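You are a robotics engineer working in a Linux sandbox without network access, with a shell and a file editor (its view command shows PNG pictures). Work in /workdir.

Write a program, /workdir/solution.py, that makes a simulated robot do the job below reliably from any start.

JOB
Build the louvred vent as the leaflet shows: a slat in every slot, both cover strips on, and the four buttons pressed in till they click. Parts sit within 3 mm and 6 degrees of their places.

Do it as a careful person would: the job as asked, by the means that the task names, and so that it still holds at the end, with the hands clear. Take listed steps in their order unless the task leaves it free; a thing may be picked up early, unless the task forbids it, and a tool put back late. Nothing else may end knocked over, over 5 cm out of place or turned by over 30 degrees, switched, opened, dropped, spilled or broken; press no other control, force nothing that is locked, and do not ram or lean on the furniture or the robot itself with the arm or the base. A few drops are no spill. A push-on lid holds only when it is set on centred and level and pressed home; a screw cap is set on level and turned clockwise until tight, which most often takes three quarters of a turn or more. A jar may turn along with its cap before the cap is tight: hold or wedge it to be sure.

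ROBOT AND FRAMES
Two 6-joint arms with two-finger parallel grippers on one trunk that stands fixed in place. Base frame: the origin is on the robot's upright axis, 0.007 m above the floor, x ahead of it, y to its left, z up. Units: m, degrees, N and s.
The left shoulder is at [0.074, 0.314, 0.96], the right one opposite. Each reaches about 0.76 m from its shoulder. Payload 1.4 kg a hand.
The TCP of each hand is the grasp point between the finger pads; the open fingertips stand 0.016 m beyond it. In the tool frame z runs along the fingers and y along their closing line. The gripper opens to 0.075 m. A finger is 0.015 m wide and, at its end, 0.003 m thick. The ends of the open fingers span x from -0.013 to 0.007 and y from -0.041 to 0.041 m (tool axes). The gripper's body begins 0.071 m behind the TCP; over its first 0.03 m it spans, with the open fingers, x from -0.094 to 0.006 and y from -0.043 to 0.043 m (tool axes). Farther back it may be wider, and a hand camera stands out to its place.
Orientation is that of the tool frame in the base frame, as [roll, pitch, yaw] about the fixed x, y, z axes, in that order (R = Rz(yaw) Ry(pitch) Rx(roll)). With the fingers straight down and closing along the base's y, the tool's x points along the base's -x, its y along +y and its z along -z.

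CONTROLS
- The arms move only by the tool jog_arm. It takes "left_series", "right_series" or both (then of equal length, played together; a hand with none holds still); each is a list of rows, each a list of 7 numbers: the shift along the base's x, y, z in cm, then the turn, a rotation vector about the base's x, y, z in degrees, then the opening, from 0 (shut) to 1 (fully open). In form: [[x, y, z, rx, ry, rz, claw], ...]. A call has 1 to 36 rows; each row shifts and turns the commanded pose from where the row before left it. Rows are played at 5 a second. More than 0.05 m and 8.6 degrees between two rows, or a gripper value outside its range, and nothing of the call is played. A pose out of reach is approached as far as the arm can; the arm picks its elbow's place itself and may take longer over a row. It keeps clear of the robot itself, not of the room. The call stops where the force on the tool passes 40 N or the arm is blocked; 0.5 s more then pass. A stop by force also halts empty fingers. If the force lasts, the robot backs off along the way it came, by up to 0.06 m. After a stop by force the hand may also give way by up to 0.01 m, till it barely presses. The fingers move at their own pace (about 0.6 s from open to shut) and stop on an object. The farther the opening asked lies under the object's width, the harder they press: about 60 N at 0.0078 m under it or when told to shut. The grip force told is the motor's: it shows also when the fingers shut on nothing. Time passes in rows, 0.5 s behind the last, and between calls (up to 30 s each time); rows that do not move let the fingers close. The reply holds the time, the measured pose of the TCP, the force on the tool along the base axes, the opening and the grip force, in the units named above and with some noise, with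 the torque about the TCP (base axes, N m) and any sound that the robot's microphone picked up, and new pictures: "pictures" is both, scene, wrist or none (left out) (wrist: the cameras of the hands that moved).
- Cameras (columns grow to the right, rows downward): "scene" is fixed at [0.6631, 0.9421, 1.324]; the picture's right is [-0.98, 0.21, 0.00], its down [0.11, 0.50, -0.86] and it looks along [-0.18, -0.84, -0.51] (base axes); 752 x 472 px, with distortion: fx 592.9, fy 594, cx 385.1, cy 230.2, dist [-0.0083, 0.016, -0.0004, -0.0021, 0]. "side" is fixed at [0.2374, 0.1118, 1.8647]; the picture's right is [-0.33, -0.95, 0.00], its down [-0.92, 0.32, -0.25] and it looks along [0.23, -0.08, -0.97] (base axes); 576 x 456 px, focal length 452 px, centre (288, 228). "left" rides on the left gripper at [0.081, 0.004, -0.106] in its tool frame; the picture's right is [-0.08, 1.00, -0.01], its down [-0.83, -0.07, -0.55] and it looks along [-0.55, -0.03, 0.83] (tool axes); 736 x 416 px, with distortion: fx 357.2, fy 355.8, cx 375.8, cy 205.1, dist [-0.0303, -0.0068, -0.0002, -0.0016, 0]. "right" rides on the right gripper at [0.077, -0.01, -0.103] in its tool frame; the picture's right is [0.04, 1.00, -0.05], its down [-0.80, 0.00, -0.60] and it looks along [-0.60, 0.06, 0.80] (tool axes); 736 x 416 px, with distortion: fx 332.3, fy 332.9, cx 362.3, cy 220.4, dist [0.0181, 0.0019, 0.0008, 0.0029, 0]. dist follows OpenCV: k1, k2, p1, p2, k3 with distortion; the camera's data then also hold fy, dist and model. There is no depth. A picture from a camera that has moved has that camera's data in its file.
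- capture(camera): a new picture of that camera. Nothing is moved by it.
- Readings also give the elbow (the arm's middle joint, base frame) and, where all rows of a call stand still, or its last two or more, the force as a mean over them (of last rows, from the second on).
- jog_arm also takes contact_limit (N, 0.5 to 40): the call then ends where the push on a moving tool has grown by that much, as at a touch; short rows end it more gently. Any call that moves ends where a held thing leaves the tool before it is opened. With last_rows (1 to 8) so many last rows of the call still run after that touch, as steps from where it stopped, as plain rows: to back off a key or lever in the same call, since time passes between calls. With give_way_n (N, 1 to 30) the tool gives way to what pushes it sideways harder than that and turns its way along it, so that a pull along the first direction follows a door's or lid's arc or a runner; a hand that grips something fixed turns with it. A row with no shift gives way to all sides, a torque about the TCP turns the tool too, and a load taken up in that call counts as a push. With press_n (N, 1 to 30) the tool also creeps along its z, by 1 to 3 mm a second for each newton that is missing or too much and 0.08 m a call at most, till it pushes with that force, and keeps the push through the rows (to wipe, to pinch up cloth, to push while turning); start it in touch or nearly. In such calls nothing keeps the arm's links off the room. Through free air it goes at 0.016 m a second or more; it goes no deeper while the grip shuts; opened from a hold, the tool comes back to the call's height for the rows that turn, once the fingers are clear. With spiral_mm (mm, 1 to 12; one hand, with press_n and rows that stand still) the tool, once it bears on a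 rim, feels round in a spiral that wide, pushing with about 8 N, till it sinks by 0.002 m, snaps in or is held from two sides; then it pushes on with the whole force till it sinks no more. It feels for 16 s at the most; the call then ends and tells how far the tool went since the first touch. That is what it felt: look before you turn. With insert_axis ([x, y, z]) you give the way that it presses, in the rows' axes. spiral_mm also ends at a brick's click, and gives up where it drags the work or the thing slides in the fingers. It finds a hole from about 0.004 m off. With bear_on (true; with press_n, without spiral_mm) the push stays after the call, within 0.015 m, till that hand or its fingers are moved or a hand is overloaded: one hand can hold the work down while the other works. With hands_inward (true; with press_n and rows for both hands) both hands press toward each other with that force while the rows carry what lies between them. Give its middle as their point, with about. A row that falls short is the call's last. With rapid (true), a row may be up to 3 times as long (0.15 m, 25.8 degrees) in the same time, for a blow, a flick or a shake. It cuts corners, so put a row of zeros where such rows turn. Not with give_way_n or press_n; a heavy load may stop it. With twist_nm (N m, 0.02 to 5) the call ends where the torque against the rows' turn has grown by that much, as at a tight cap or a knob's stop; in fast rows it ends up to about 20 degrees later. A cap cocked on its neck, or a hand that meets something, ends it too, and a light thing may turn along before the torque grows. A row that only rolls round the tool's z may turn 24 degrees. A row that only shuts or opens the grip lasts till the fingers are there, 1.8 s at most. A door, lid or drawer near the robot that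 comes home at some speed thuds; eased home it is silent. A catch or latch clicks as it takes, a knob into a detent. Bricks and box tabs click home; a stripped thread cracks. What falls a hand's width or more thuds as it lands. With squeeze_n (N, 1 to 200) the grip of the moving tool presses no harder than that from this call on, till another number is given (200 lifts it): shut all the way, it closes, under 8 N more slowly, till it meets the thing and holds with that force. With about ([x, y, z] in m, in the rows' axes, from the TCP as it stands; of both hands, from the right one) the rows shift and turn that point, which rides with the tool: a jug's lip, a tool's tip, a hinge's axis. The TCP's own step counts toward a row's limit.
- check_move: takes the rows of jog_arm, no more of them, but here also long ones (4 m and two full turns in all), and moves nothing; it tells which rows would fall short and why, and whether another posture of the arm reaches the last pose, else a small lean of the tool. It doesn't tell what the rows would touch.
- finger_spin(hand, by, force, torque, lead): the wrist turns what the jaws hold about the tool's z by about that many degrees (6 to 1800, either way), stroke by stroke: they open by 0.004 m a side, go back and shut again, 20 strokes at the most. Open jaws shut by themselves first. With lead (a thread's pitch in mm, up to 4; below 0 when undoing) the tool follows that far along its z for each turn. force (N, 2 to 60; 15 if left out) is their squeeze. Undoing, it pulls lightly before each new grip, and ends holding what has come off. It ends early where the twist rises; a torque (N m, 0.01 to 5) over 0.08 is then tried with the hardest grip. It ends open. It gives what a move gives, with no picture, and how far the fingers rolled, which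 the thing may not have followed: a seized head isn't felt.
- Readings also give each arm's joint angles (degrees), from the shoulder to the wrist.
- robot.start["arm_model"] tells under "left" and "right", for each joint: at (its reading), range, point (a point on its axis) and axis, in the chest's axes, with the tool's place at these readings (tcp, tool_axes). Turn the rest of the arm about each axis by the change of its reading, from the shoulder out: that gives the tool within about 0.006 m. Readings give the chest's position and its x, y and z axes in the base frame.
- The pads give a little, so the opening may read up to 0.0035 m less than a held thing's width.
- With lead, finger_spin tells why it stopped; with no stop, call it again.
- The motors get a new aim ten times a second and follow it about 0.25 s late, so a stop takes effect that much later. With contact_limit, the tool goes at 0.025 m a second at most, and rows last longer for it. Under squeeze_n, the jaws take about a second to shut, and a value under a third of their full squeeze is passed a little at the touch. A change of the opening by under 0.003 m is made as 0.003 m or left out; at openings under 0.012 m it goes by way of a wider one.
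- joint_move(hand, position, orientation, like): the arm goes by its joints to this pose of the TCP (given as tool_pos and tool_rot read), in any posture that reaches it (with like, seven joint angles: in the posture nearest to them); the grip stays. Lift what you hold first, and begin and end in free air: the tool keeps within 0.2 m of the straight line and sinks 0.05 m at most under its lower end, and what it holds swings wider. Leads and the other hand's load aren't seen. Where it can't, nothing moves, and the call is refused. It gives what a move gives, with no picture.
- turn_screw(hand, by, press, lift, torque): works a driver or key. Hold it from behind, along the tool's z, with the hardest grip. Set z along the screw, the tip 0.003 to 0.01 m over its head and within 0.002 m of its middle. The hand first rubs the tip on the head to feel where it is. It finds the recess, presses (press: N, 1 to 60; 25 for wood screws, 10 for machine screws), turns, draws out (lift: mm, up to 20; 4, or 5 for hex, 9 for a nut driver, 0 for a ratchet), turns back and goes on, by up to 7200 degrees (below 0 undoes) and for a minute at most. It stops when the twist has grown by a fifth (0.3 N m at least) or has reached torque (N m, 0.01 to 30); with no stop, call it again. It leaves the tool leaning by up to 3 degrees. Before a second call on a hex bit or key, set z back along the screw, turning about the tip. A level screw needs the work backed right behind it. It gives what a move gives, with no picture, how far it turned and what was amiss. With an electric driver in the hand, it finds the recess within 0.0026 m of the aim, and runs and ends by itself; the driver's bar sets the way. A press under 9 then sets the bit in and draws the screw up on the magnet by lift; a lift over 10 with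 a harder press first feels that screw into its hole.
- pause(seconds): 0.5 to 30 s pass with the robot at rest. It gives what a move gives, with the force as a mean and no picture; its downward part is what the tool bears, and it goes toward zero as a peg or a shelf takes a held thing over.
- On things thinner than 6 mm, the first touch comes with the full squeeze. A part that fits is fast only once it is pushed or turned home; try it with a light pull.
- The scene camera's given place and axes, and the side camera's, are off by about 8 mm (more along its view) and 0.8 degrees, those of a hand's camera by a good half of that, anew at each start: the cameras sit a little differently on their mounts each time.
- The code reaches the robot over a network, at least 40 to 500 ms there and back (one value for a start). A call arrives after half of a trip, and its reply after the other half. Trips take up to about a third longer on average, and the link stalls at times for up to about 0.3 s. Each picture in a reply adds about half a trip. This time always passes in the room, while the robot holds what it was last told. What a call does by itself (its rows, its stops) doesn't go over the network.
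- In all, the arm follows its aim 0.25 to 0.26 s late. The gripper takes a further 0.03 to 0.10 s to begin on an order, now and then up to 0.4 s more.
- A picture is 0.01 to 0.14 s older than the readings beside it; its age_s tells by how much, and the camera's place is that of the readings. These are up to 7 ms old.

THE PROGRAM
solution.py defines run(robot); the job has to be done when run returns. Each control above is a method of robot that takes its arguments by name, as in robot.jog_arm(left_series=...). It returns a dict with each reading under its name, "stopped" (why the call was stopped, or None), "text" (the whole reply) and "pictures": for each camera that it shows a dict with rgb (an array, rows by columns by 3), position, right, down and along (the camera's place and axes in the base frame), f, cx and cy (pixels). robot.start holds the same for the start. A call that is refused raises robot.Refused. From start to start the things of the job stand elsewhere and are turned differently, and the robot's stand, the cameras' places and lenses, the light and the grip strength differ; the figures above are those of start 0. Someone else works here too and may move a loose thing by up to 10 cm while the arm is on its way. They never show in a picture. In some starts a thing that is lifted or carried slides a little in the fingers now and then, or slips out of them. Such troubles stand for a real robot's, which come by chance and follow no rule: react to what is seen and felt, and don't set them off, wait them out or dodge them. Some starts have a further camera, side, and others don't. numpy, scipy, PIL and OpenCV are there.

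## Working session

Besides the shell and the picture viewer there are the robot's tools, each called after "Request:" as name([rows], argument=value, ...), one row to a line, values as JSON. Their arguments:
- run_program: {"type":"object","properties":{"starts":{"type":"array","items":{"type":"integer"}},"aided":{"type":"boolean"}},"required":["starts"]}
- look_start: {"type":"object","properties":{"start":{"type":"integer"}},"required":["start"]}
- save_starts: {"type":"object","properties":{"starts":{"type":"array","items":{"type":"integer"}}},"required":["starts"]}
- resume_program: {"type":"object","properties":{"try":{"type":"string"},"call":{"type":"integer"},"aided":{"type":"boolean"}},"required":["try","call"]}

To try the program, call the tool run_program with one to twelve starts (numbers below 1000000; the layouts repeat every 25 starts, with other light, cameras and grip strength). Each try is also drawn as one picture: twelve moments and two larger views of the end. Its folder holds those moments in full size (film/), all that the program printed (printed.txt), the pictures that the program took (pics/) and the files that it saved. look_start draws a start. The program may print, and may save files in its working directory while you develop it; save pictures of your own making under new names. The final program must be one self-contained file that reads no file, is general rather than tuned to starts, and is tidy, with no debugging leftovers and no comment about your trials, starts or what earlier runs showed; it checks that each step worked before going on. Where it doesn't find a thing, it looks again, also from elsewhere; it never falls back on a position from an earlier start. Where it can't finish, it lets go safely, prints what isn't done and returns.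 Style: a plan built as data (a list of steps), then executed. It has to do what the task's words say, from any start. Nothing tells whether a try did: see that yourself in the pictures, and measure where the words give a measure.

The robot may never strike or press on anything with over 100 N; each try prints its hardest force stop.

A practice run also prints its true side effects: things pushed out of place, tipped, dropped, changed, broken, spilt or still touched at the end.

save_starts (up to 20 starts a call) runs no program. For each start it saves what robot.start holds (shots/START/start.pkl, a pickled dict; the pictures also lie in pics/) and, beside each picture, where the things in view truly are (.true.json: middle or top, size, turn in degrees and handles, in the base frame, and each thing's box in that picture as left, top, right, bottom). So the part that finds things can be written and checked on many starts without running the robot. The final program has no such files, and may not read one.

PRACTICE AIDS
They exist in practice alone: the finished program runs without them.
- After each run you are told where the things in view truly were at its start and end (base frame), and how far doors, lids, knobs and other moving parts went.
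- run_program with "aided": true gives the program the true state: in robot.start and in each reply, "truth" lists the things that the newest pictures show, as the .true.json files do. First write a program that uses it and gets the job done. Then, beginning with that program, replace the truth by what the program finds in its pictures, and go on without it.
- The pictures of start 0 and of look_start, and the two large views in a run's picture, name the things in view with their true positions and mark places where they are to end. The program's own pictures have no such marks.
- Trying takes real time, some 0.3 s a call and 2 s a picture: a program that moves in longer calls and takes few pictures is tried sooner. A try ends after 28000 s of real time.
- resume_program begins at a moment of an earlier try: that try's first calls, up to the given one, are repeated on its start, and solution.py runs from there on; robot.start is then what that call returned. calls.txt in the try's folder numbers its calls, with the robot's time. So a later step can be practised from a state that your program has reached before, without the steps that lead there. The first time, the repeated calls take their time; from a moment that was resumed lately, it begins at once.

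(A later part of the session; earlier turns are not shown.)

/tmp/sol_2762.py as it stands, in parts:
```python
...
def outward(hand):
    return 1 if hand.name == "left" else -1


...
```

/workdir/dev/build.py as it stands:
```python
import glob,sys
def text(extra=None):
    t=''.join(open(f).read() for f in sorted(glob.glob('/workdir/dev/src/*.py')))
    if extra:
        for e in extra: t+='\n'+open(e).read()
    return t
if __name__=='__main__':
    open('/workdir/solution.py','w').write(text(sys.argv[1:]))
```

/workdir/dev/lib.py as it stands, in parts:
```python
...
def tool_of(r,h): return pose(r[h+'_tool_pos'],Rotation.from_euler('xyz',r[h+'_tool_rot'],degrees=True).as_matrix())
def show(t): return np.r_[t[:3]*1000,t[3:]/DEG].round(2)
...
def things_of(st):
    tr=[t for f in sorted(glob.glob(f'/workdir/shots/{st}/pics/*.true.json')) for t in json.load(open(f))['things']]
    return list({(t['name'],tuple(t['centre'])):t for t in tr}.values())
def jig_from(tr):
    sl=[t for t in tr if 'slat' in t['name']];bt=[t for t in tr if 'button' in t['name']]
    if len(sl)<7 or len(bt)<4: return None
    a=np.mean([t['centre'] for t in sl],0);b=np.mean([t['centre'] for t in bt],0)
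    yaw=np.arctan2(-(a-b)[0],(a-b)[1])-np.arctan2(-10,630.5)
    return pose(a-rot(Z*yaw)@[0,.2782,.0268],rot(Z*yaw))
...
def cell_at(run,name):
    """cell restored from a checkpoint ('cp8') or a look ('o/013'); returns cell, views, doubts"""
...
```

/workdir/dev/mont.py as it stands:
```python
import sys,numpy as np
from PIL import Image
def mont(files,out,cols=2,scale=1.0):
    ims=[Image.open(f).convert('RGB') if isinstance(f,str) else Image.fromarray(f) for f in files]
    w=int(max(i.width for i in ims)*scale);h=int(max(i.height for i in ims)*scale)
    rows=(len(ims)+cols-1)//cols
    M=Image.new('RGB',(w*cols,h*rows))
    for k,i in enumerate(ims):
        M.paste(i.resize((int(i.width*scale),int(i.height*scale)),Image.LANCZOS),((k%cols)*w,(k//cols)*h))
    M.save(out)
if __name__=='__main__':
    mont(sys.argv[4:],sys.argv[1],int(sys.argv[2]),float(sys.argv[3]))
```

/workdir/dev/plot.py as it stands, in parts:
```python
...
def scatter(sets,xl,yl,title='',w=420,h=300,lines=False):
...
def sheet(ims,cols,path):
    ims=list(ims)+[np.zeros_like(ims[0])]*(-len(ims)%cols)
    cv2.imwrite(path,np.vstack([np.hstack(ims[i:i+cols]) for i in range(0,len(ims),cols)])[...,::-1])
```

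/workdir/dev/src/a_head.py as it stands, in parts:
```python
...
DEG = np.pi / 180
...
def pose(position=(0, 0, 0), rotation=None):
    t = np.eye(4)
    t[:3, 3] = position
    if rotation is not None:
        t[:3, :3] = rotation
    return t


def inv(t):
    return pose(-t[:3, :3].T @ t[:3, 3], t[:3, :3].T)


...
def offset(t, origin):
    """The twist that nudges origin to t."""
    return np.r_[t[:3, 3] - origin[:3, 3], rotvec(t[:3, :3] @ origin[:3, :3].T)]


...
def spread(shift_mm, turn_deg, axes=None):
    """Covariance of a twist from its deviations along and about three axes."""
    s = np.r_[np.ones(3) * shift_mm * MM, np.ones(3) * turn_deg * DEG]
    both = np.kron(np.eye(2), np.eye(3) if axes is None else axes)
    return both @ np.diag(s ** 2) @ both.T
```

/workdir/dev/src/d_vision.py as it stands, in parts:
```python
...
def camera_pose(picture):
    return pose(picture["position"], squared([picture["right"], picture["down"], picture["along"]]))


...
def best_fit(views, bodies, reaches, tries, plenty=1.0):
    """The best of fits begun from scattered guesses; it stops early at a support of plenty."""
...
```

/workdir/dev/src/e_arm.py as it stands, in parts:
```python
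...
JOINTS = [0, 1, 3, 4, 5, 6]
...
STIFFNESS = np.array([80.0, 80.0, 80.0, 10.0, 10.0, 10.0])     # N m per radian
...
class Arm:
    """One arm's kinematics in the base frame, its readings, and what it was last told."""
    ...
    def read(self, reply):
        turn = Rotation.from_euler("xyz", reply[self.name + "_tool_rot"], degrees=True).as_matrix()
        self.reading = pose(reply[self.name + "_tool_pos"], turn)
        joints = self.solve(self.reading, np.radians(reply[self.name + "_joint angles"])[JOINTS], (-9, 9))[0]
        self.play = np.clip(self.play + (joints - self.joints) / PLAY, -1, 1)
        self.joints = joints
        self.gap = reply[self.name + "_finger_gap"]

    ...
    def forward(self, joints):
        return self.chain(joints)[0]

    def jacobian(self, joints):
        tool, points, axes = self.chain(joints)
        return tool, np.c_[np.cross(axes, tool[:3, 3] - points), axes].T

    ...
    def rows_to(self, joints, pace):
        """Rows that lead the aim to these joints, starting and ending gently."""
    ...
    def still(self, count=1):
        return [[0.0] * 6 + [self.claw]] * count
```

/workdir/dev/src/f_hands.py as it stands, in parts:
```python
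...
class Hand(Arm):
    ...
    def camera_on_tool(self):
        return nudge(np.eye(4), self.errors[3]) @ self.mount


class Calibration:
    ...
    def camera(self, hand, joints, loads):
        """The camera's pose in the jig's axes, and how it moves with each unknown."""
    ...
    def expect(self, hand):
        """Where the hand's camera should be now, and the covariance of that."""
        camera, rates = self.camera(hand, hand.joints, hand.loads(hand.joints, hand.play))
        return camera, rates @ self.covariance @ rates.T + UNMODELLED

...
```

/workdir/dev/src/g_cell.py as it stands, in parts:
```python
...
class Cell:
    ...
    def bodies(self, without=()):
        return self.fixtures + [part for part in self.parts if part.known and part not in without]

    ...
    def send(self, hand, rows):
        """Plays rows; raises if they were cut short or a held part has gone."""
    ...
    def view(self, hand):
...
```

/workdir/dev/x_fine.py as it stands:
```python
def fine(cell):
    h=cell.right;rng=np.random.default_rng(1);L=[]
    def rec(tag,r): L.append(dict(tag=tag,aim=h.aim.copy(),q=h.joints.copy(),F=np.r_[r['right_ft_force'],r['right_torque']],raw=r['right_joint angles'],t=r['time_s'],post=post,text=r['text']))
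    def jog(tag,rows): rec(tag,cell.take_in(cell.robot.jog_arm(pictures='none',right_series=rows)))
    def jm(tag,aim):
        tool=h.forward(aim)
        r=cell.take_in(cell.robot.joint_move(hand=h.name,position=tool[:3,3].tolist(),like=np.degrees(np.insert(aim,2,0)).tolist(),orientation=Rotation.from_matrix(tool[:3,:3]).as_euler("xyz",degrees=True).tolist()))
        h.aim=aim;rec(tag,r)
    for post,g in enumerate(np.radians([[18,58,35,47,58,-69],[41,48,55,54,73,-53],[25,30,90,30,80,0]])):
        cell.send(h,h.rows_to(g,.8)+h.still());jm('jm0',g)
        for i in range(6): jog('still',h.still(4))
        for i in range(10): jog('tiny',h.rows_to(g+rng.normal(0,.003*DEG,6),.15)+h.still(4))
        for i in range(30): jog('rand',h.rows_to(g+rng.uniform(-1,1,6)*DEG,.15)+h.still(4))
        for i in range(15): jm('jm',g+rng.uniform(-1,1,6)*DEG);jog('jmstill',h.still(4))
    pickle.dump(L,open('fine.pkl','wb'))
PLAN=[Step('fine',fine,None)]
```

```bash
cd /workdir && cat > /tmp/a4.py <<'E'
exec(open('/workdir/dev/lib.py').read())
from plot import *
L=pickle.load(open('/workdir/runs/016_start4/fine.pkl','rb'))
h=Arm('right',pickle.load(open('/workdir/runs/016_start4/start.pkl','rb')))
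print(L[3]['text'])
for r in L:
    r['tau']=h.jacobian(r['q'])[1].T@r['F']
for r in [r for r in L if r['post']==0][:24]+[r for r in L if r['post']==0][47:59]:
    print(r['tag'].ljust(7),round(r['t'],1),np.degrees(r['q']-r['aim']).round(2),'tau/k',np.degrees(r['tau']/STIFFNESS).round(2),'cart',show(offset(h.forward(r['q']),h.forward(r['aim'])))[:3].round(1))
ims=[]
for j in range(6):
    ims.append(scatter([(np.degrees([r['tau'][j]/STIFFNESS[j] for r in d]),np.degrees([r['q'][j]-r['aim'][j] for r in d])) for d in [[r for r in L if r['post']==p and r['tag'] in t] for t in (('rand','tiny'),('jmstill',)) for p in range(3)]],(-1.2,1.2),(-1.5,1.5),'j%d: q-aim vs tau/k'%j))
sheet(ims,3,'/tmp/p.png')
E
python3 /tmp/a4.py | sed 's/  */ /g'
```

```text
time_s: 10.4
left_tool_pos: [0.2509, 0.4747, 0.9785]
left_tool_rot: [179.0, -0.5, -179.9]
left_ft_force: [-0.1, -0.8, 0.5]
left_mean force: [-0.18, 0.05, -0.06]
left_torque: [-0.03, 0.01, -0.02]
left_finger_gap: 0.075
left_gripper_force: 0.1
left_joint angles: [-36.1, 4.3, 0.0, 100.6, 74.9, 91.1, -36.0]
left_elbow: [0.0921, 0.3228, 1.223]
right_tool_pos: [0.6436, -0.0566, 0.9567]
right_tool_rot: [-145.2, 37.3, -69.5]
right_ft_force: [-1.6, -0.7, -0.6]
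right_mean force: [-1.29, -0.48, -0.15]
right_torque: [-0.01, 0.03, -0.01]
right_finger_gap: 0.075
right_gripper_force: 0.0
right_joint angles: [17.9, 57.1, 0.0, 36.2, 46.6, 58.5, -68.8]
right_elbow: [0.29, -0.2262, 1.1029]
right joints allow a turn about the tool's z of: [10.0, -40.0]
chest position: [-0.0001, 0.0001, 0.9601]
chest axes: [[1.0, 0.0, 0.0], [0.0, 1.0, 0.0], [0.0, 0.0, 1.0]]
jm0 6.3 [-0.09 -0.79 1.14 -0.32 0.47 0.21] tau/k [ 0.09 0.01 0.16 1.62 -0.27 0.5 ] cart [-0.8 -2.6 1.1]
still 7.7 [-0.09 -0.79 1.14 -0.32 0.47 0.21] tau/k [ 0.13 0.6 0.57 3.11 -0.17 0.54] cart [-0.8 -2.6 1.1]
still 9.1 [-0.09 -0.79 1.14 -0.32 0.47 0.21] tau/k [-0.17 -0.02 0.05 0.69 0.27 0.03] cart [-0.8 -2.6 1.1]
still 10.4 [-0.09 -0.79 1.14 -0.32 0.47 0.21] tau/k [-0.02 0.29 0.37 2.57 0.01 0.55] cart [-0.8 -2.6 1.1]
still 11.8 [-0.09 -0.79 1.14 -0.32 0.47 0.21] tau/k [ 0.11 -0.2 0.05 1.52 -0.56 0.37] cart [-0.8 -2.6 1.1]
still 13.2 [-0.09 -0.79 1.14 -0.32 0.47 0.21] tau/k [-0.14 0.57 0.52 2.67 0.45 0.34] cart [-0.8 -2.6 1.1]
still 14.6 [-0.09 -0.79 1.14 -0.32 0.47 0.21] tau/k [ 0.32 -0.14 0.09 1.68 -0.83 0.56] cart [-0.8 -2.6 1.1]
tiny 16.1 [-0.09 -0.79 1.14 -0.32 0.47 0.21] tau/k [-0.39 -0.17 0.04 1.3 0.52 0.15] cart [-0.8 -2.6 1.1]
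tiny 17.7 [-0.09 -0.79 1.14 -0.33 0.47 0.21] tau/k [-0.15 0.26 0.29 1.78 0.25 0.27] cart [-0.8 -2.6 1.1]
tiny 19.3 [-0.09 -0.7 0.88 -0.39 0.45 0.2 ] tau/k [-0.48 0.28 0.31 1.88 1.09 0.31] cart [ 0. -2.3 2.1]
tiny 20.9 [-0.09 -0.7 0.88 -0.38 0.45 0.19] tau/k [ 0.28 0.21 0.35 2.64 -0.66 0.6 ] cart [ 0. -2.3 2.1]
tiny 22.4 [-0.1 -0.67 0.83 -0.35 0.44 0.18] tau/k [-0.16 0.63 0.53 2.53 0.58 0.37] cart [ 0.1 -2.4 2. ]
tiny 24.0 [-0.12 -0.67 0.83 -0.35 0.44 0.17] tau/k [-0.05 0.52 0.49 2.61 0.07 0.51] cart [ 0.2 -2.6 2.1]
tiny 25.6 [-0.11 -0.67 0.83 -0.35 0.44 0.18] tau/k [ 0.43 0.03 0.16 1.5 -0.82 0.27] cart [ 0.2 -2.5 2. ]
tiny 27.2 [-0.11 -0.67 0.83 -0.35 0.44 0.18] tau/k [ 0.16 0.27 0.29 1.79 -0.13 0.25] cart [ 0.2 -2.5 2.1]
tiny 28.8 [-0.11 -0.68 0.83 -0.35 0.43 0.18] tau/k [-0.11 -0.13 0.07 1.35 -0.1 0.29] cart [ 0.2 -2.5 2.1]
tiny 30.3 [-0.12 -0.67 0.82 -0.35 0.44 0.18] tau/k [-0.15 0.03 0.19 1.96 0.24 0.49] cart [ 0.2 -2.6 2.1]
rand 32.7 [ 0.24 -0.22 -0.25 0.25 0.36 -0.07] tau/k [-0.09 0.17 0.3 2.31 -0.01 0.48] cart [-0.6 1.5 3.2]
rand 35.1 [-0.14 -0.38 0.37 -0.06 -0.25 -0.43] tau/k [-0.25 0.01 -0.01 -0.07 0.55 -0.09] cart [-0.1 -1. 2. ]
rand 37.5 [ 0.08 -0.14 0.7 -0.37 -0.25 0.07] tau/k [ 0.57 0.1 0.08 0.42 -1.24 0.11] cart [-1.2 1.3 -2.2]
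rand 39.9 [-0.1 -0.32 0.74 -0.34 0.02 0.06] tau/k [-0.32 0.36 0.27 1.16 0.94 0.2 ] cart [-0.3 -1.2 -0.8]
rand 42.5 [ 0.04 0.02 0.24 -0.36 -0.18 0.07] tau/k [ 0.08 0.03 0.1 0.92 -0.18 0.3 ] cart [ 0.1 1.1 -0.8]
rand 44.8 [-0.02 0.25 -0.53 0.37 0.04 0.25] tau/k [-0.03 0.18 0.26 2.01 -0.01 0.46] cart [ 0. -0.3 -0.1]
rand 47.2 [-0.11 0.09 0.09 -0.08 -0.09 -0.11] tau/k [-0.44 -0.03 -0.2 -1.99 1.03 -0.52] cart [ 0.4 -0.9 -1.3]
jm 100.5 [ 0.34 0.47 -0.74 0.79 0.01 -0.01] tau/k [ 0.31 0.59 1.12 9.1 -1.24 1.9 ] cart [-2.2 3.2 -2. ]
jmstill 101.9 [ 0.36 0.38 -0.65 0.73 -0.01 -0.03] tau/k [ 0.48 0.59 0.44 1.81 -0.55 0.31] cart [-2.3 3.4 -1.4]
jm 102.7 [ 0.08 -0.61 0.55 -0.38 0.3 -0.14] tau/k [ 0.62 0.64 1.31 10.74 -1.93 1.89] cart [0.2 0. 3.6]
jmstill 104.1 [ 0.14 -0.68 0.59 -0.41 0.39 -0.19] tau/k [ 0.32 0.27 0.36 2.47 -0.57 0.43] cart [0.1 0.4 4.1]
jm 104.8 [-0.21 0.28 -0.04 0.21 0.03 0.14] tau/k [ 0.32 0.8 1.08 7.55 -0.98 1.2 ] cart [ 0.3 -2.3 -3.3]
jmstill 106.2 [-0.22 0.24 -0.02 0.17 -0.01 0.1 ] tau/k [ 0.11 -0.08 0.12 1.56 -0.32 0.35] cart [ 0.4 -2.3 -2.9]
jm 107.0 [ 0. -0.04 0.02 -0.14 0.09 -0.15] tau/k [ 0.36 0.44 0.74 5.52 -1.17 0.9 ] cart [ 0.6 -0.1 0.6]
jmstill 108.4 [ 0.14 -0.19 0.26 -0.33 0.23 -0.13] tau/k [ 0.24 0.04 -0.01 -0.39 -0.37 -0.15] cart [0.2 1. 1. ]
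jm 109.2 [ 0.13 0.53 -0.3 0.1 -0.23 -0.2 ] tau/k [-0.57 -0.75 -1.17 -8.69 1.47 -1.42] cart [-0.4 2. -3.7]
jmstill 110.6 [ 0.14 0.61 -0.34 0.13 -0.2 -0.16] tau/k [ 0.17 -0.12 -0.21 -1.56 -0.33 -0.01] cart [-0.4 2. -4.3]
jm 111.3 [-0.21 0.26 -0.73 0.79 0.08 -0.42] tau/k [-0.22 -0.15 -0.27 -2.04 0.54 -0.35] cart [ 0.5 -2.6 0.3]
jmstill 112.7 [-0.22 0.12 -0.41 0.57 0.14 -0.34] tau/k [ 0.08 0.12 0.22 1.75 -0.19 0.25] cart [ 0.5 -2.8 0.1]
```

View /tmp/p.png

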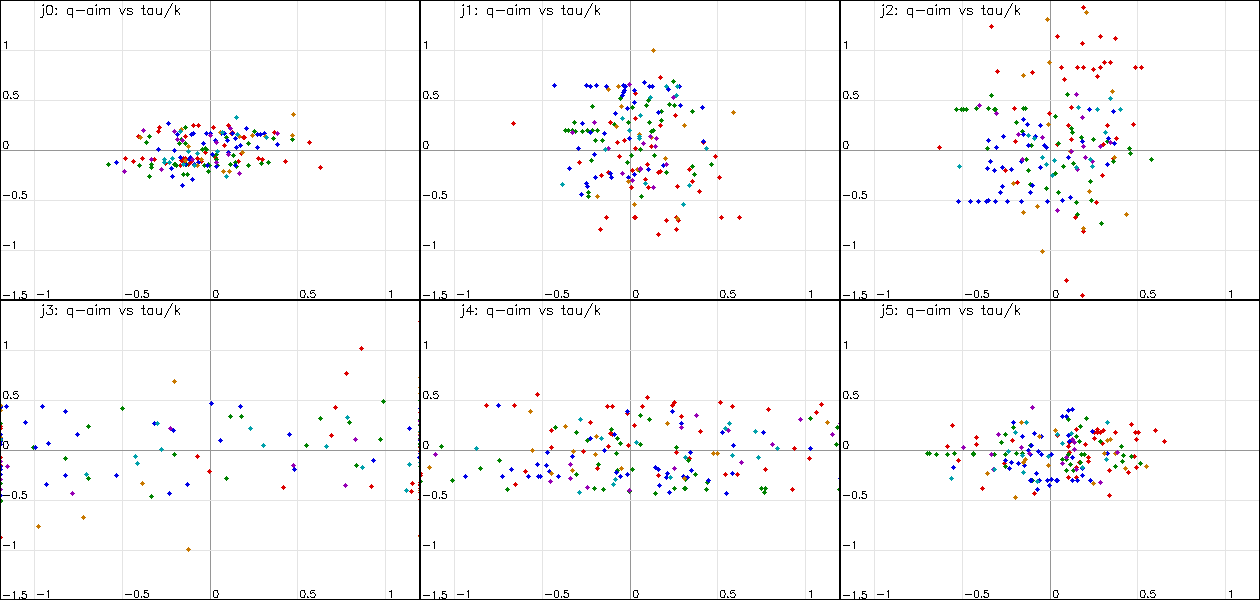

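```bash
cd /workdir && cat > /tmp/a5.py <<'E'
exec(open('/workdir/dev/lib.py').read())
from plot import *
L=pickle.load(open('/workdir/runs/016_start4/fine.pkl','rb'))
for a,b in zip(L,L[1:]): b['q0']=a['q'];b['a0']=a['aim']
for a,b in zip(L,L[1:]):
    if b['tag']=='jmstill': b['q0']=a['q0'];b['a0']=a['a0']
ims=[]
for j in range(6):
    ims.append(scatter([(np.degrees([r['aim'][j]-r['q0'][j] for r in d]),np.degrees([r['q'][j]-r['aim'][j] for r in d])) for d in [[r for r in L if r['post']==p and r['tag'] in t] for t in (('rand',),('jmstill',)) for p in range(3)]],(-2,2),(-1.5,1.5),'j%d: q-aim vs aim-q0'%j))
sheet(ims,3,'/tmp/p.png')
for p in range(3):
    d=[r for r in L if r['post']==p and r['tag'] in('rand','jmstill')]
    A=np.degrees([np.r_[r['aim']-r['q0'],DEG] for r in d]);B=np.degrees([r['q']-r['aim'] for r in d])
    W=np.linalg.lstsq(A,B,rcond=None)[0];print(W.T.round(2),(B-A@W).std(0))
E
python3 /tmp/a5.py | sed 's/  */ /g'
```

```text
[[-0.17 -0.02 0. 0.02 -0.01 -0. 0.03]
 [-0.12 -0.32 -0.01 -0.03 -0.03 -0.08 -0. ]
 [ 0.26 0.14 -0.05 0.23 0.14 0.15 0.13]
 [-0.14 -0.07 0.01 -0.19 -0.14 -0.06 -0.02]
 [-0.03 -0.01 0.02 0.01 -0.27 0.01 0.01]
 [ 0.06 -0.05 -0.02 0.05 0.05 -0.13 -0.05]] [0.08 0.28 0.62 0.46 0.14 0.13]
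[[-0.19 0.03 -0.01 0. -0.04 0. -0.01]
 [ 0.02 -0.44 -0.02 -0.01 -0.02 0.03 0.05]
 [ 0. 0.04 -0.04 0.1 0.05 0.05 -0.02]
 [-0.03 0.03 -0.03 -0.13 -0.03 -0.06 0.07]
 [-0.04 -0.01 0.02 0. -0.29 0.01 -0.03]
 [-0.03 0.02 0. 0. -0.02 -0.13 -0.01]] [0.07 0.13 0.29 0.23 0.09 0.12]
[[-0.13 0.02 -0.03 -0.01 -0.03 0.01 -0.02]
 [-0. -0.46 -0.01 -0.04 -0.05 0. 0.06]
 [-0.06 -0.01 -0.21 0.12 -0.01 -0.02 0.01]
 [ 0.04 0.02 0.02 -0.24 -0.01 0. 0. ]
 [-0.01 0. 0. -0.02 -0.22 -0.05 -0.04]
 [ 0. 0.03 0. 0. 0. -0.22 0. ]] [0.09 0.14 0.16 0.16 0.14 0.1 ]
```

View /tmp/p.png

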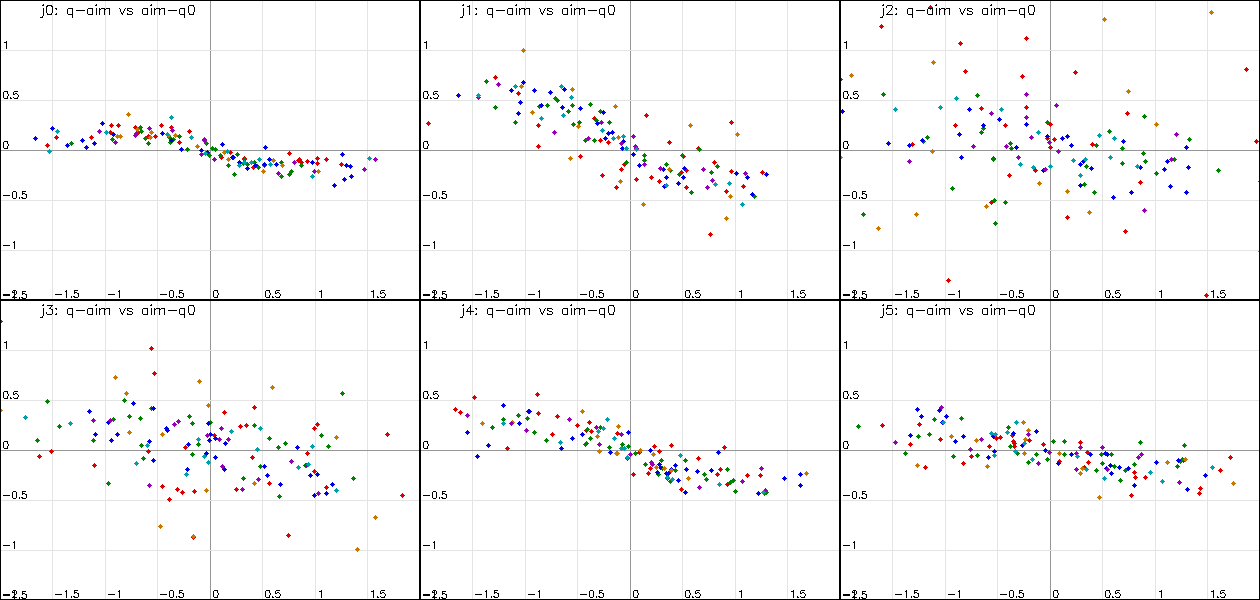

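```bash
cd /workdir && cat > /tmp/a6.py <<'E'
exec(open('/workdir/dev/lib.py').read())
from plot import *
L=pickle.load(open('/workdir/runs/016_start4/fine.pkl','rb'))
S=pickle.load(open('/workdir/runs/016_start4/start.pkl','rb'));h=Arm('right',S)
for a,b in zip(L,L[1:]): b['q0']=a['q'];b['a0']=a['aim']
for p in range(3):
    d=[r for r in L if r['post']==p and r['tag'] in('rand',)]
    e=np.array([np.array(r['raw'])[JOINTS]-np.degrees(r['q']) for r in d]);print(e.mean(0),e.std(0))
d=[r for r in L if r['post']==0 and r['tag'] in('rand',)]
for r in d: print('daim',np.degrees(r['aim']-r['a0'])[1:4].round(2),'aim-q0',np.degrees(r['aim']-r['q0'])[1:4].round(2),'dq',np.degrees(r['q']-r['q0'])[1:4].round(2),'q-aim',np.degrees(r['q']-r['aim'])[1:4].round(2))
print(S['arm_model']['right'])
E
python3 /tmp/a6.py | sed 's/  */ /g'
```

```text
[ 0.02 -0.04 0.02 0.01 0.01 0.02] [0.03 0.09 0.19 0.15 0.05 0.05]
[ 0.02 0.02 -0.07 0.04 -0.01 0.01] [0.03 0.07 0.11 0.09 0.04 0.05]
[ 0.01 -0.02 -0.02 0.04 0.02 0.03] [0.03 0.04 0.05 0.05 0.04 0.04]
daim [0.29 0.44 0.67] aim-q0 [ 0.97 -0.39 1.02] dq [ 0.75 -0.64 1.27] q-aim [-0.22 -0.25 0.25]
daim [ 0.32 0.49 -1.37] aim-q0 [ 0.54 0.74 -1.62] dq [ 0.16 1.11 -1.69] q-aim [-0.38 0.37 -0.06]
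daim [-0.43 -1.88 1.05] aim-q0 [-0.05 -2.25 1.11] dq [-0.2 -1.54 0.74] q-aim [-0.14 0.7 -0.37]
daim [0.14 0.44 0.19] aim-q0 [ 0.29 -0.26 0.56] dq [-0.03 0.48 0.23] q-aim [-0.32 0.74 -0.34]
daim [ 0.33 -0.16 -0.79] aim-q0 [ 0.65 -0.9 -0.45] dq [ 0.67 -0.66 -0.82] q-aim [ 0.02 0.24 -0.36]
daim [-0.86 -0.32 -0.23] aim-q0 [-0.87 -0.56 0.14] dq [-0.63 -1.09 0.51] q-aim [ 0.25 -0.53 0.37]
daim [-0.03 1.44 0.78] aim-q0 [-0.28 1.97 0.41] dq [-0.19 2.06 0.33] q-aim [ 0.09 0.09 -0.08]
daim [ 0.86 -0.77 -0.22] aim-q0 [ 0.77 -0.85 -0.15] dq [-0.08 0.21 -0.56] q-aim [-0.85 1.06 -0.42]
daim [-1.11 -0.54 -0.57] aim-q0 [-0.26 -1.6 -0.16] dq [-0.52 -0.36 -1.03] q-aim [-0.26 1.24 -0.87]
daim [0.24 0.7 0.81] aim-q0 [ 0.49 -0.54 1.69] dq [ 0.27 -0.63 1.85] q-aim [-0.22 -0.09 0.16]
daim [ 0.7 -0.11 -0.43] aim-q0 [ 0.92 -0.03 -0.59] dq [ 0.51 0.09 -0.6 ] q-aim [-0.42 0.12 -0.01]
daim [-0.89 -0.1 -0.27] aim-q0 [-0.47 -0.22 -0.26] dq [-0.53 0.9 -0.69] q-aim [-0.06 1.12 -0.43]
daim [1.01 0.89 0.57] aim-q0 [ 1.08 -0.23 1. ] dq [0.71 0.19 0.78] q-aim [-0.37 0.42 -0.22]
daim [-1.43 -0.54 -0.77] aim-q0 [-1.06 -0.96 -0.55] dq [-0.5 -2.27 0.46] q-aim [ 0.56 -1.31 1.01]
daim [0.44 0.56 0.63] aim-q0 [-0.13 1.87 -0.39] dq [-0.5 2.68 -0.88] q-aim [-0.37 0.81 -0.49]
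daim [ 0. 0.16 -0.8 ] aim-q0 [ 0.38 -0.65 -0.31] dq [ 0.45 -0.24 -0.71] q-aim [ 0.07 0.41 -0.4 ]
daim [-0.13 -0.01 0.53] aim-q0 [-0.2 -0.42 0.93] dq [-0.13 -0.18 0.9 ] q-aim [ 0.07 0.24 -0.03]
daim [ 0.58 -1.06 0.01] aim-q0 [ 0.51 -1.31 0.04] dq [ 0.44 -1.25 0.19] q-aim [-0.06 0.06 0.15]
daim [0.47 0.1 0.49] aim-q0 [0.54 0.04 0.34] dq [0.33 0.14 0.58] q-aim [-0.2 0.1 0.24]
daim [-1.48 0.27 0.66] aim-q0 [-1.28 0.17 0.42] dq [-0.56 -0.51 0.84] q-aim [ 0.72 -0.67 0.42]
daim [ 0.39 0.82 -1.91] aim-q0 [-0.34 1.49 -2.33] dq [-0.02 0.04 -1.05] q-aim [ 0.32 -1.46 1.28]
daim [ 1.28 -0.6 1.58] aim-q0 [0.96 0.86 0.3 ] dq [1.24 0.54 0.53] q-aim [ 0.27 -0.32 0.23]
daim [-1.65 -0.32 -0.87] aim-q0 [-1.92 0. -1.1 ] dq [-1.66 0.03 -1.25] q-aim [ 0.26 0.02 -0.15]
daim [ 1.07 -0.12 0.84] aim-q0 [ 0.81 -0.14 0.99] dq [ 0.69 -0.35 1.2 ] q-aim [-0.12 -0.21 0.21]
daim [ 0.08 -0.2 -0.02] aim-q0 [ 0.2 0.01 -0.23] dq [-0.08 0.26 -0.21] q-aim [-0.28 0.25 0.03]
daim [-0.12 0.97 -0.51] aim-q0 [ 0.15 0.72 -0.53] dq [ 0.5 -0.09 0.23] q-aim [ 0.35 -0.82 0.77]
daim [ 0.27 -0.41 -0.74] aim-q0 [-0.08 0.41 -1.51] dq [-0.27 0.46 -1.52] q-aim [-0.19 0.05 -0.01]
daim [-1.06 0.29 0.24] aim-q0 [-0.87 0.24 0.25] dq [-0.84 1.02 -0.15] q-aim [ 0.03 0.78 -0.4 ]
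daim [ 0.1 -0.36 0.35] aim-q0 [ 0.06 -1.14 0.75] dq [-0.24 0.28 -0.11] q-aim [-0.3 1.42 -0.86]
daim [0.96 0.62 0.98] aim-q0 [ 1.26 -0.81 1.83] dq [ 1.03 -0.02 1.37] q-aim [-0.22 0.78 -0.46]
{'at': [-30.2, 4.51, 0.0, 100.51, 74.28, 90.51, -30.04], 'range': [[-148.0, 173.0], [-88.0, 118.0], [0.0, 0.0], [2.0, 175.0], [-88.0, 88.0], [2.0, 178.0], [-118.0, 118.0]], 'point': [[0.06, -0.3, -0.0409], [0.0773, -0.31, 0.0], [0.0773, -0.31, 0.0], [0.0952, -0.3205, 0.2632], [0.3132, -0.4473, 0.2576], [0.3481, -0.4677, 0.1841], [0.3142, -0.4483, 0.1483]], 'axis': [[0.0, 0.0, 1.0], [0.503, 0.8643, 0.0], [0.0, 0.0, 0.0], [0.503, 0.8643, 0.0], [0.503, 0.8643, 0.0], [-0.8642, 0.503, -0.0122], [0.0061, -0.0139, -0.9999]], 'slides': [False, False, False, False, False, False, False], 'tcp': [0.271, -0.45, 0.0171], 'tool_axes': [[-1.0, 0.0029, -0.0061], [0.0029, 0.9999, -0.0138], [0.0061, -0.0139, -0.9999]]}
```

```bash
cd /workdir && python3 - <<'E'
s=open('dev/x_fine.py').read()
a=s.index("    for post,g in");b=s.index("    pickle.dump")
s=s[:a]+'''    for post,g in enumerate(np.radians([[18,58,35,47,58,-69]])):
        cell.send(h,h.rows_to(g,.8)+h.still());jm('jm0',g)
        d=np.radians([1,1,-1,1,1,1])
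        for i in range(8): jog('A',h.rows_to(g-1.5*d,.15)+h.still(1));jog('B',h.rows_to(g,.15)+h.still(1))
        for i in range(8): jog('A',h.rows_to(g-1.5*d,.15)+h.still(1));jog('Bslow',h.rows_to(g,.02)+h.still(1))
        for step in (.03,.1,.3):
            jog('A',h.rows_to(g-3*d,.15)+h.still(1));jog('A',h.rows_to(g-1.5*d,.15)+h.still(1))
            for i in range(30): jog('ramp%g'%step,h.rows_to(h.aim+step*d,.15)+h.still(1))
'''+s[b:]
open('dev/x_fine.py','w').write(s)
E
cat > /tmp/a7.py <<'E'
exec(open('/workdir/dev/lib.py').read())
from plot import *
L=pickle.load(open('/workdir/runs/017_start4/fine.pkl','rb'))
ims=[]
for tag in ('A','B','Bslow','ramp0.03','ramp0.1','ramp0.3'):
    e=np.degrees([r['q']-r['aim'] for r in L if r['tag']==tag])
    ims.append(scatter([(np.arange(len(e)),e[:,j]) for j in range(6)],(0,30),(-1.5,1.5),tag,lines=True))
sheet(ims,3,'/tmp/p.png')
E
```

```text
(no output)
```

Request:
run_program(starts=[4], aided=true)

```text
start 4: the program ran to its end; ended at 196 s after 130 calls; force stops 0; side effects: none; picture: runs/017_start4/film.png
truly, at the start (base frame, m): louvre slat middle [0.565, 0.384, 0.775], turned 88.0 degrees; louvre slat middle [0.564, 0.352, 0.775], turned 88.0 degrees; louvre slat middle [0.563, 0.32, 0.775], turned 88.0 degrees; louvre slat middle [0.562, 0.288, 0.775], turned 88.0 degrees; louvre slat middle [0.561, 0.256, 0.775], turned 88.0 degrees; louvre slat middle [0.56, 0.224, 0.775], turned 88.0 degrees; louvre slat middle [0.559, 0.192, 0.775], turned 88.0 degrees; cover strip middle [0.514, -0.187, 0.761], turned -168.0 degrees; cover strip middle [0.545, -0.266, 0.761], turned -177.0 degrees; beech button middle [0.458, -0.339, 0.767], turned -58.0 degrees; beech button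 middle [0.508, -0.341, 0.767], turned 73.0 degrees; beech button middle [0.558, -0.342, 0.767], turned -1.0 degrees; beech button middle [0.608, -0.344, 0.767], turned -94.0 degrees
truly, at the end (base frame, m): louvre slat middle [0.565, 0.384, 0.775], turned 88.0 degrees; louvre slat middle [0.564, 0.352, 0.775], turned 88.0 degrees; louvre slat middle [0.563, 0.32, 0.775], turned 88.0 degrees; louvre slat middle [0.562, 0.288, 0.775], turned 88.0 degrees; louvre slat middle [0.561, 0.256, 0.775], turned 88.0 degrees; louvre slat middle [0.56, 0.224, 0.775], turned 88.0 degrees; louvre slat middle [0.559, 0.192, 0.775], turned 88.0 degrees; cover strip middle [0.514, -0.187, 0.761], turned -168.0 degrees; cover strip middle [0.545, -0.266, 0.761], turned -177.0 degrees; beech button middle [0.458, -0.339, 0.767], turned -58.0 degrees; beech button middle [0.508, -0.341, 0.767], turned 73.0 degrees; beech button middle [0.558, -0.342, 0.767], turned -1.0 degrees; beech button middle [0.608, -0.344, 0.767], turned -94.0 degrees; louvre frame middle [0.553, 0.01, 0.773], turned -92.0 degrees; louvre jig board middle [0.543, 0.01, 0.749], turned -92.0 degrees; green t-shirt middle [0.703, 0.005, 0.691], its own corners (two of the hem, then the upper outer ends) [[0.329, -0.232, 0.69], [0.344, 0.265, 0.69], [0.897, 0.362, 0.69], [0.874, -0.362, 0.69]], the middle of its top edge [1.016, -0.004, 0.69], 100% lying open
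LEFT []
```

```bash
cd /workdir && python3 /tmp/a7.py
```

```text
(no output)
```

View /tmp/p.png

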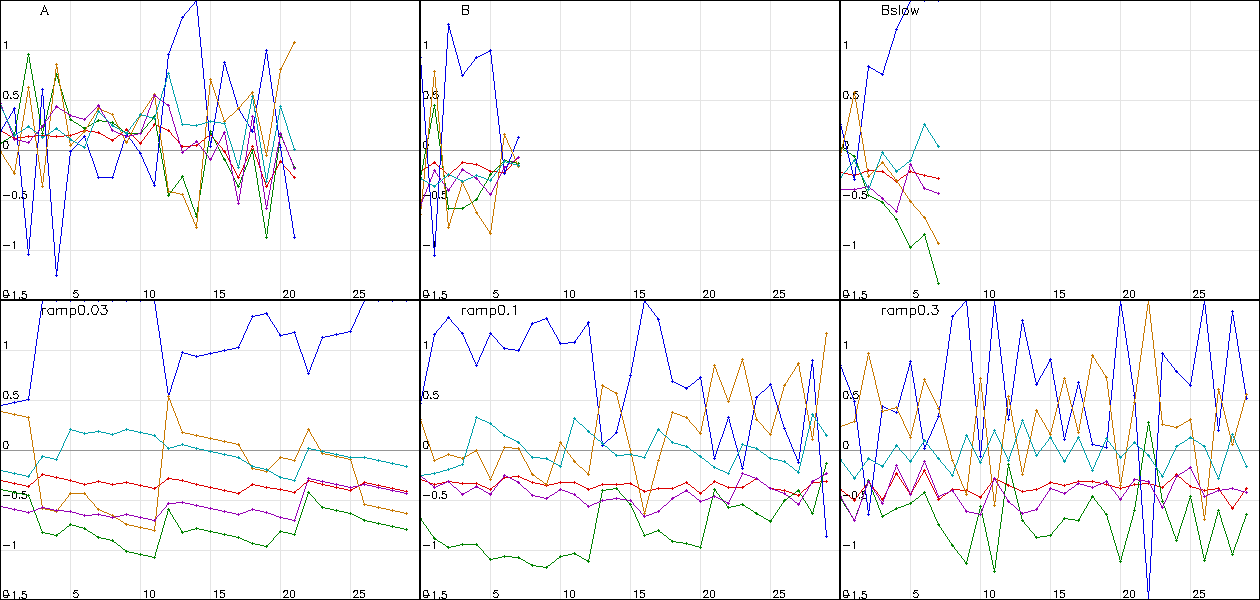

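```bash
cd /workdir && python3 - <<'E'
s=open('dev/x_fine.py').read()
a=s.index("    for post,g in");b=s.index("    pickle.dump")
s=s[:a]+'''    for post,g in enumerate(np.radians([[22,62,35,55,70,-50]])):
        cell.send(h,h.rows_to(g,.8)+h.still());jm('jm0',g)
        d=np.radians([1,1,-1,1,1,1])
        for i in range(30):
            jog('ramp',h.rows_to(h.aim+.06*d,.15)+h.still(1))
            v=cell.view(h);v.covariance=spread(3,1);best_fit([v],cell.bodies(),(12,6,3,3),1);L[-1]['seen']=v.place;L[-1]['told']=cell.calibration.expect(h)[0]
        for k,size in ((2,.004),(2,.014),(2,-.04),(5,.004),(5,.014),(5,.04),(5,-.06)):
            for i in range(4): jog('round%d %g'%(k,size),[[size*(j==k) for j in range(6)]+[1.]]*36)
'''+s[b:].replace("PLAN=[Step","PLAN=PLAN[:2]+[Step")
open('dev/x_fine.py','w').write(s)
E
cat > /tmp/a7.py <<'E'
exec(open('/workdir/dev/lib.py').read())
from plot import *
L=pickle.load(open('/workdir/runs/018_start4/fine.pkl','rb'))
h=Arm('right',pickle.load(open('/workdir/runs/016_start4/start.pkl','rb')))
R=[r for r in L if r['tag']=='ramp']
cam=lambda q:h.forward(q)@pose((.077,-.01,-.103))
a=np.array([show(offset(r['seen'],R[0]['seen'])) for r in R]);b=np.array([show(offset(r['told'],R[0]['told'])) for r in R]);n=np.arange(len(a))
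t=np.polyfit(n,a,1)[0]*n[:,None]
sheet([scatter([(n,(a-t)[:,j]),(n,(b-t)[:,j])],(0,30),(-4,4) if j<3 else (-.8,.8),'seen(red) told(green) %d'%j,lines=True) for j in range(6)],3,'/tmp/p.png')
for p,r in zip(L,L[1:]):
    if r['tag'].startswith('round'): print(r['tag'],round(float(r['tag'].split()[1])*36,3),show(offset(h.forward(r['q']),h.forward(p['q']))))
E
```

```text
(no output)
```

Request:
run_program(starts=[4], aided=true)

```text
start 4: the program ran to its end; ended at 328 s after 124 calls; force stops 0; side effects: none; picture: runs/018_start4/film.png
truly, at the start (base frame, m): louvre slat middle [0.565, 0.384, 0.775], turned 88.0 degrees; louvre slat middle [0.564, 0.352, 0.775], turned 88.0 degrees; louvre slat middle [0.563, 0.32, 0.775], turned 88.0 degrees; louvre slat middle [0.562, 0.288, 0.775], turned 88.0 degrees; louvre slat middle [0.561, 0.256, 0.775], turned 88.0 degrees; louvre slat middle [0.56, 0.224, 0.775], turned 88.0 degrees; louvre slat middle [0.559, 0.192, 0.775], turned 88.0 degrees; cover strip middle [0.514, -0.187, 0.761], turned -168.0 degrees; cover strip middle [0.545, -0.266, 0.761], turned -177.0 degrees; beech button middle [0.458, -0.339, 0.767], turned -58.0 degrees; beech button middle [0.508, -0.341, 0.767], turned 73.0 degrees; beech button middle [0.558, -0.342, 0.767], turned -1.0 degrees; beech button middle [0.608, -0.344, 0.767], turned -94.0 degrees
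truly, at the end (base frame, m): louvre slat middle [0.565, 0.384, 0.775], turned 88.0 degrees; louvre slat middle [0.564, 0.352, 0.775], turned 88.0 degrees; louvre slat middle [0.563, 0.32, 0.775], turned 88.0 degrees; louvre slat middle [0.562, 0.288, 0.775], turned 88.0 degrees; louvre slat middle [0.561, 0.256, 0.775], turned 88.0 degrees; louvre slat middle [0.56, 0.224, 0.775], turned 88.0 degrees; louvre slat middle [0.559, 0.192, 0.775], turned 88.0 degrees; cover strip middle [0.514, -0.187, 0.761], turned -168.0 degrees; cover strip middle [0.545, -0.266, 0.761], turned -177.0 degrees; beech button middle [0.458, -0.339, 0.767], turned -58.0 degrees; beech button middle [0.508, -0.341, 0.767], turned 73.0 degrees; beech button middle [0.558, -0.342, 0.767], turned -1.0 degrees; beech button middle [0.608, -0.344, 0.767], turned -94.0 degrees; louvre frame middle [0.553, 0.01, 0.773], turned -92.0 degrees; louvre jig board middle [0.543, 0.01, 0.749], turned -92.0 degrees; louvre leaflet middle [0.883, -0.029, 0.86], turned -109.0 degrees
LEFT []
```

```bash
cd /workdir && python3 /tmp/a7.py
```

```text
round2 0.004 0.144 [ 0.    0.1   0.2  -0.02 -0.08  0.05]
round2 0.004 0.144 [0. 0. 0. 0. 0. 0.]
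round2 0.004 0.144 [0. 0. 0. 0. 0. 0.]
round2 0.004 0.144 [0. 0. 0. 0. 0. 0.]
round2 0.014 0.504 [-0.2  0.9  3.4 -0.   0.   0. ]
round2 0.014 0.504 [ 1.2   0.2   5.6   0.15 -0.29  0.05]
round2 0.014 0.504 [-0.4   0.4   3.   -0.1   0.02 -0.  ]
round2 0.014 0.504 [-0.2  0.5  3.5  0.  -0.  -0. ]
round2 -0.04 -1.44 [ -1.3   -1.3  -19.9   -0.24   0.84  -0.05]
round2 -0.04 -1.44 [ -0.49  -0.6  -14.1    0.1   -0.02   0.  ]
round2 -0.04 -1.44 [  0.4    0.2  -12.7   -0.02  -0.09  -0.05]
round2 -0.04 -1.44 [  0.7    0.7  -10.4    0.23  -0.4    0.1 ]
round5 0.004 0.144 [-0.1 -0.1 -0.1 -0.   0.  -0.1]
round5 0.004 0.144 [0. 0. 0. 0. 0. 0.]
round5 0.004 0.144 [0. 0. 0. 0. 0. 0.]
round5 0.004 0.144 [0. 0. 0. 0. 0. 0.]
round5 0.014 0.504 [0. 0. 0. 0. 0. 0.]
round5 0.014 0.504 [-0.   -0.   -1.8  -0.13 -0.15  0.5 ]
round5 0.014 0.504 [-0.3  0.  -0.5 -0.   0.   0. ]
round5 0.014 0.504 [ 0.7 -0.3  1.9 -0.   0.   0.4]
round5 0.04 1.44 [ 0.8  -1.4  -0.6  -0.44 -0.19  1.15]
round5 0.04 1.44 [-1.1   2.2   1.    0.11  0.07  1.85]
round5 0.04 1.44 [-0.2  0.  -1.8  0.   0.   1.4]
round5 0.04 1.44 [ 0.1   0.5   2.5  -0.02 -0.26  1.55]
round5 -0.06 -2.16 [-0.2  -0.9  -5.9   0.04  0.43 -1.95]
round5 -0.06 -2.16 [-1.   -0.8  -1.1   0.23  0.23 -2.15]
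round5 -0.06 -2.16 [ 2.1   0.4   4.   -0.13 -0.15 -1.8 ]
round5 -0.06 -2.16 [-0.8   0.1   0.7   0.11  0.07 -2.15]
```

View /tmp/p.png

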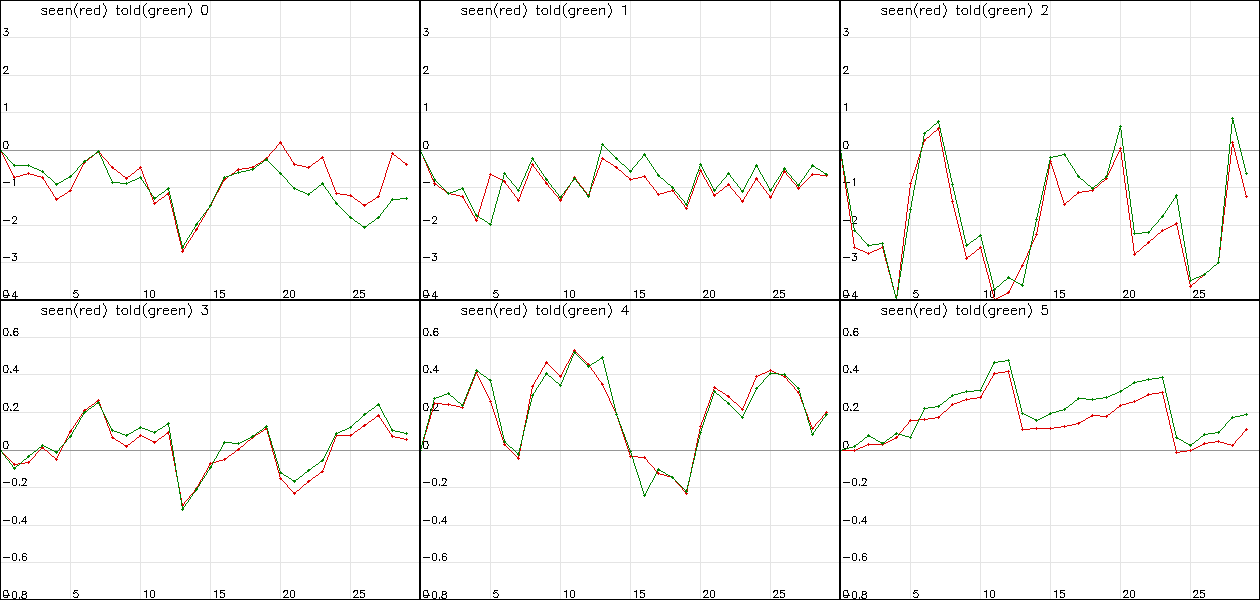

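```bash
cd /workdir
cat > /tmp/a8.py <<'E'
exec(open('/workdir/dev/lib.py').read())
from plot import *
ims=[]
for s in (0,1,3,4):
    run=f'015_start{s}';c,_,_=cell_at(run,'cp_end');cal=c.calibration;J=jig_from(things_of(s))
    print(s,'jig err',show(offset(cal.jig,J)))
    for h in c.hands:
        S=c.robot.start;told=inv(tool_of(S,h.name))@camera_pose(S['pictures'][h.name])
        E=np.array([show(offset(seen@inv(h.camera_on_tool()),cal.camera(h,j,l)[0]@inv(h.camera_on_tool()))) for hh,j,l,seen,w in cal.sightings if hh is h])
        print(' ',h.name,'mount-told',show(offset(h.mount,told)),'rms',np.sqrt((E**2).mean(0)))
        ims.append(scatter([(np.arange(len(E)),E[:,j]) for j in range(3)],(0,60),(-5,5),run+h.name,lines=True,w=320,h=240))
sheet(ims,4,'/tmp/p.png')
E
python3 /tmp/a8.py
```

```text
0 jig err [-9.74 -2.61 -6.59 -0.14  0.91 -0.66]
  left mount-told [ 2.47  1.81 -4.1  -0.03 -0.07 -0.  ] rms [0.32 0.45 0.28 0.06 0.08 0.08]
  right mount-told [ 5.56  3.09 -0.23 -0.06  0.03 -0.04] rms [1.38 0.92 0.56 0.09 0.19 0.09]
1 jig err [ 4.65  8.76 -9.86  0.07  0.96  0.77]
  left mount-told [-2.95 -2.28  3.65 -0.11 -0.03  0.04] rms [0.26 0.34 0.27 0.05 0.06 0.04]
  right mount-told [-3.96 -1.92  6.6   0.08 -0.09  0.03] rms [0.49 0.79 0.81 0.06 0.1  0.12]
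3 jig err [-3.41 14.63 -5.75  0.16  0.71  1.59]
  left mount-told [-4.07 -1.46  5.08  0.07  0.08 -0.01] rms [4.01 2.92 1.45 0.2  0.43 0.62]
  right mount-told [ 1.87  2.68 -5.39  0.06  0.03 -0.11] rms [0.88 0.82 0.61 0.07 0.07 0.12]
4 jig err [ -1.3   12.24 -10.15   0.08   1.01   1.17]
  left mount-told [-0.76 -4.31  3.46 -0.2   0.08  0.26] rms [0.26 0.33 0.26 0.06 0.07 0.04]
  right mount-told [-4.73  3.46  5.29  0.22 -0.02 -0.21] rms [0.52 0.5  0.58 0.09 0.08 0.09]
```

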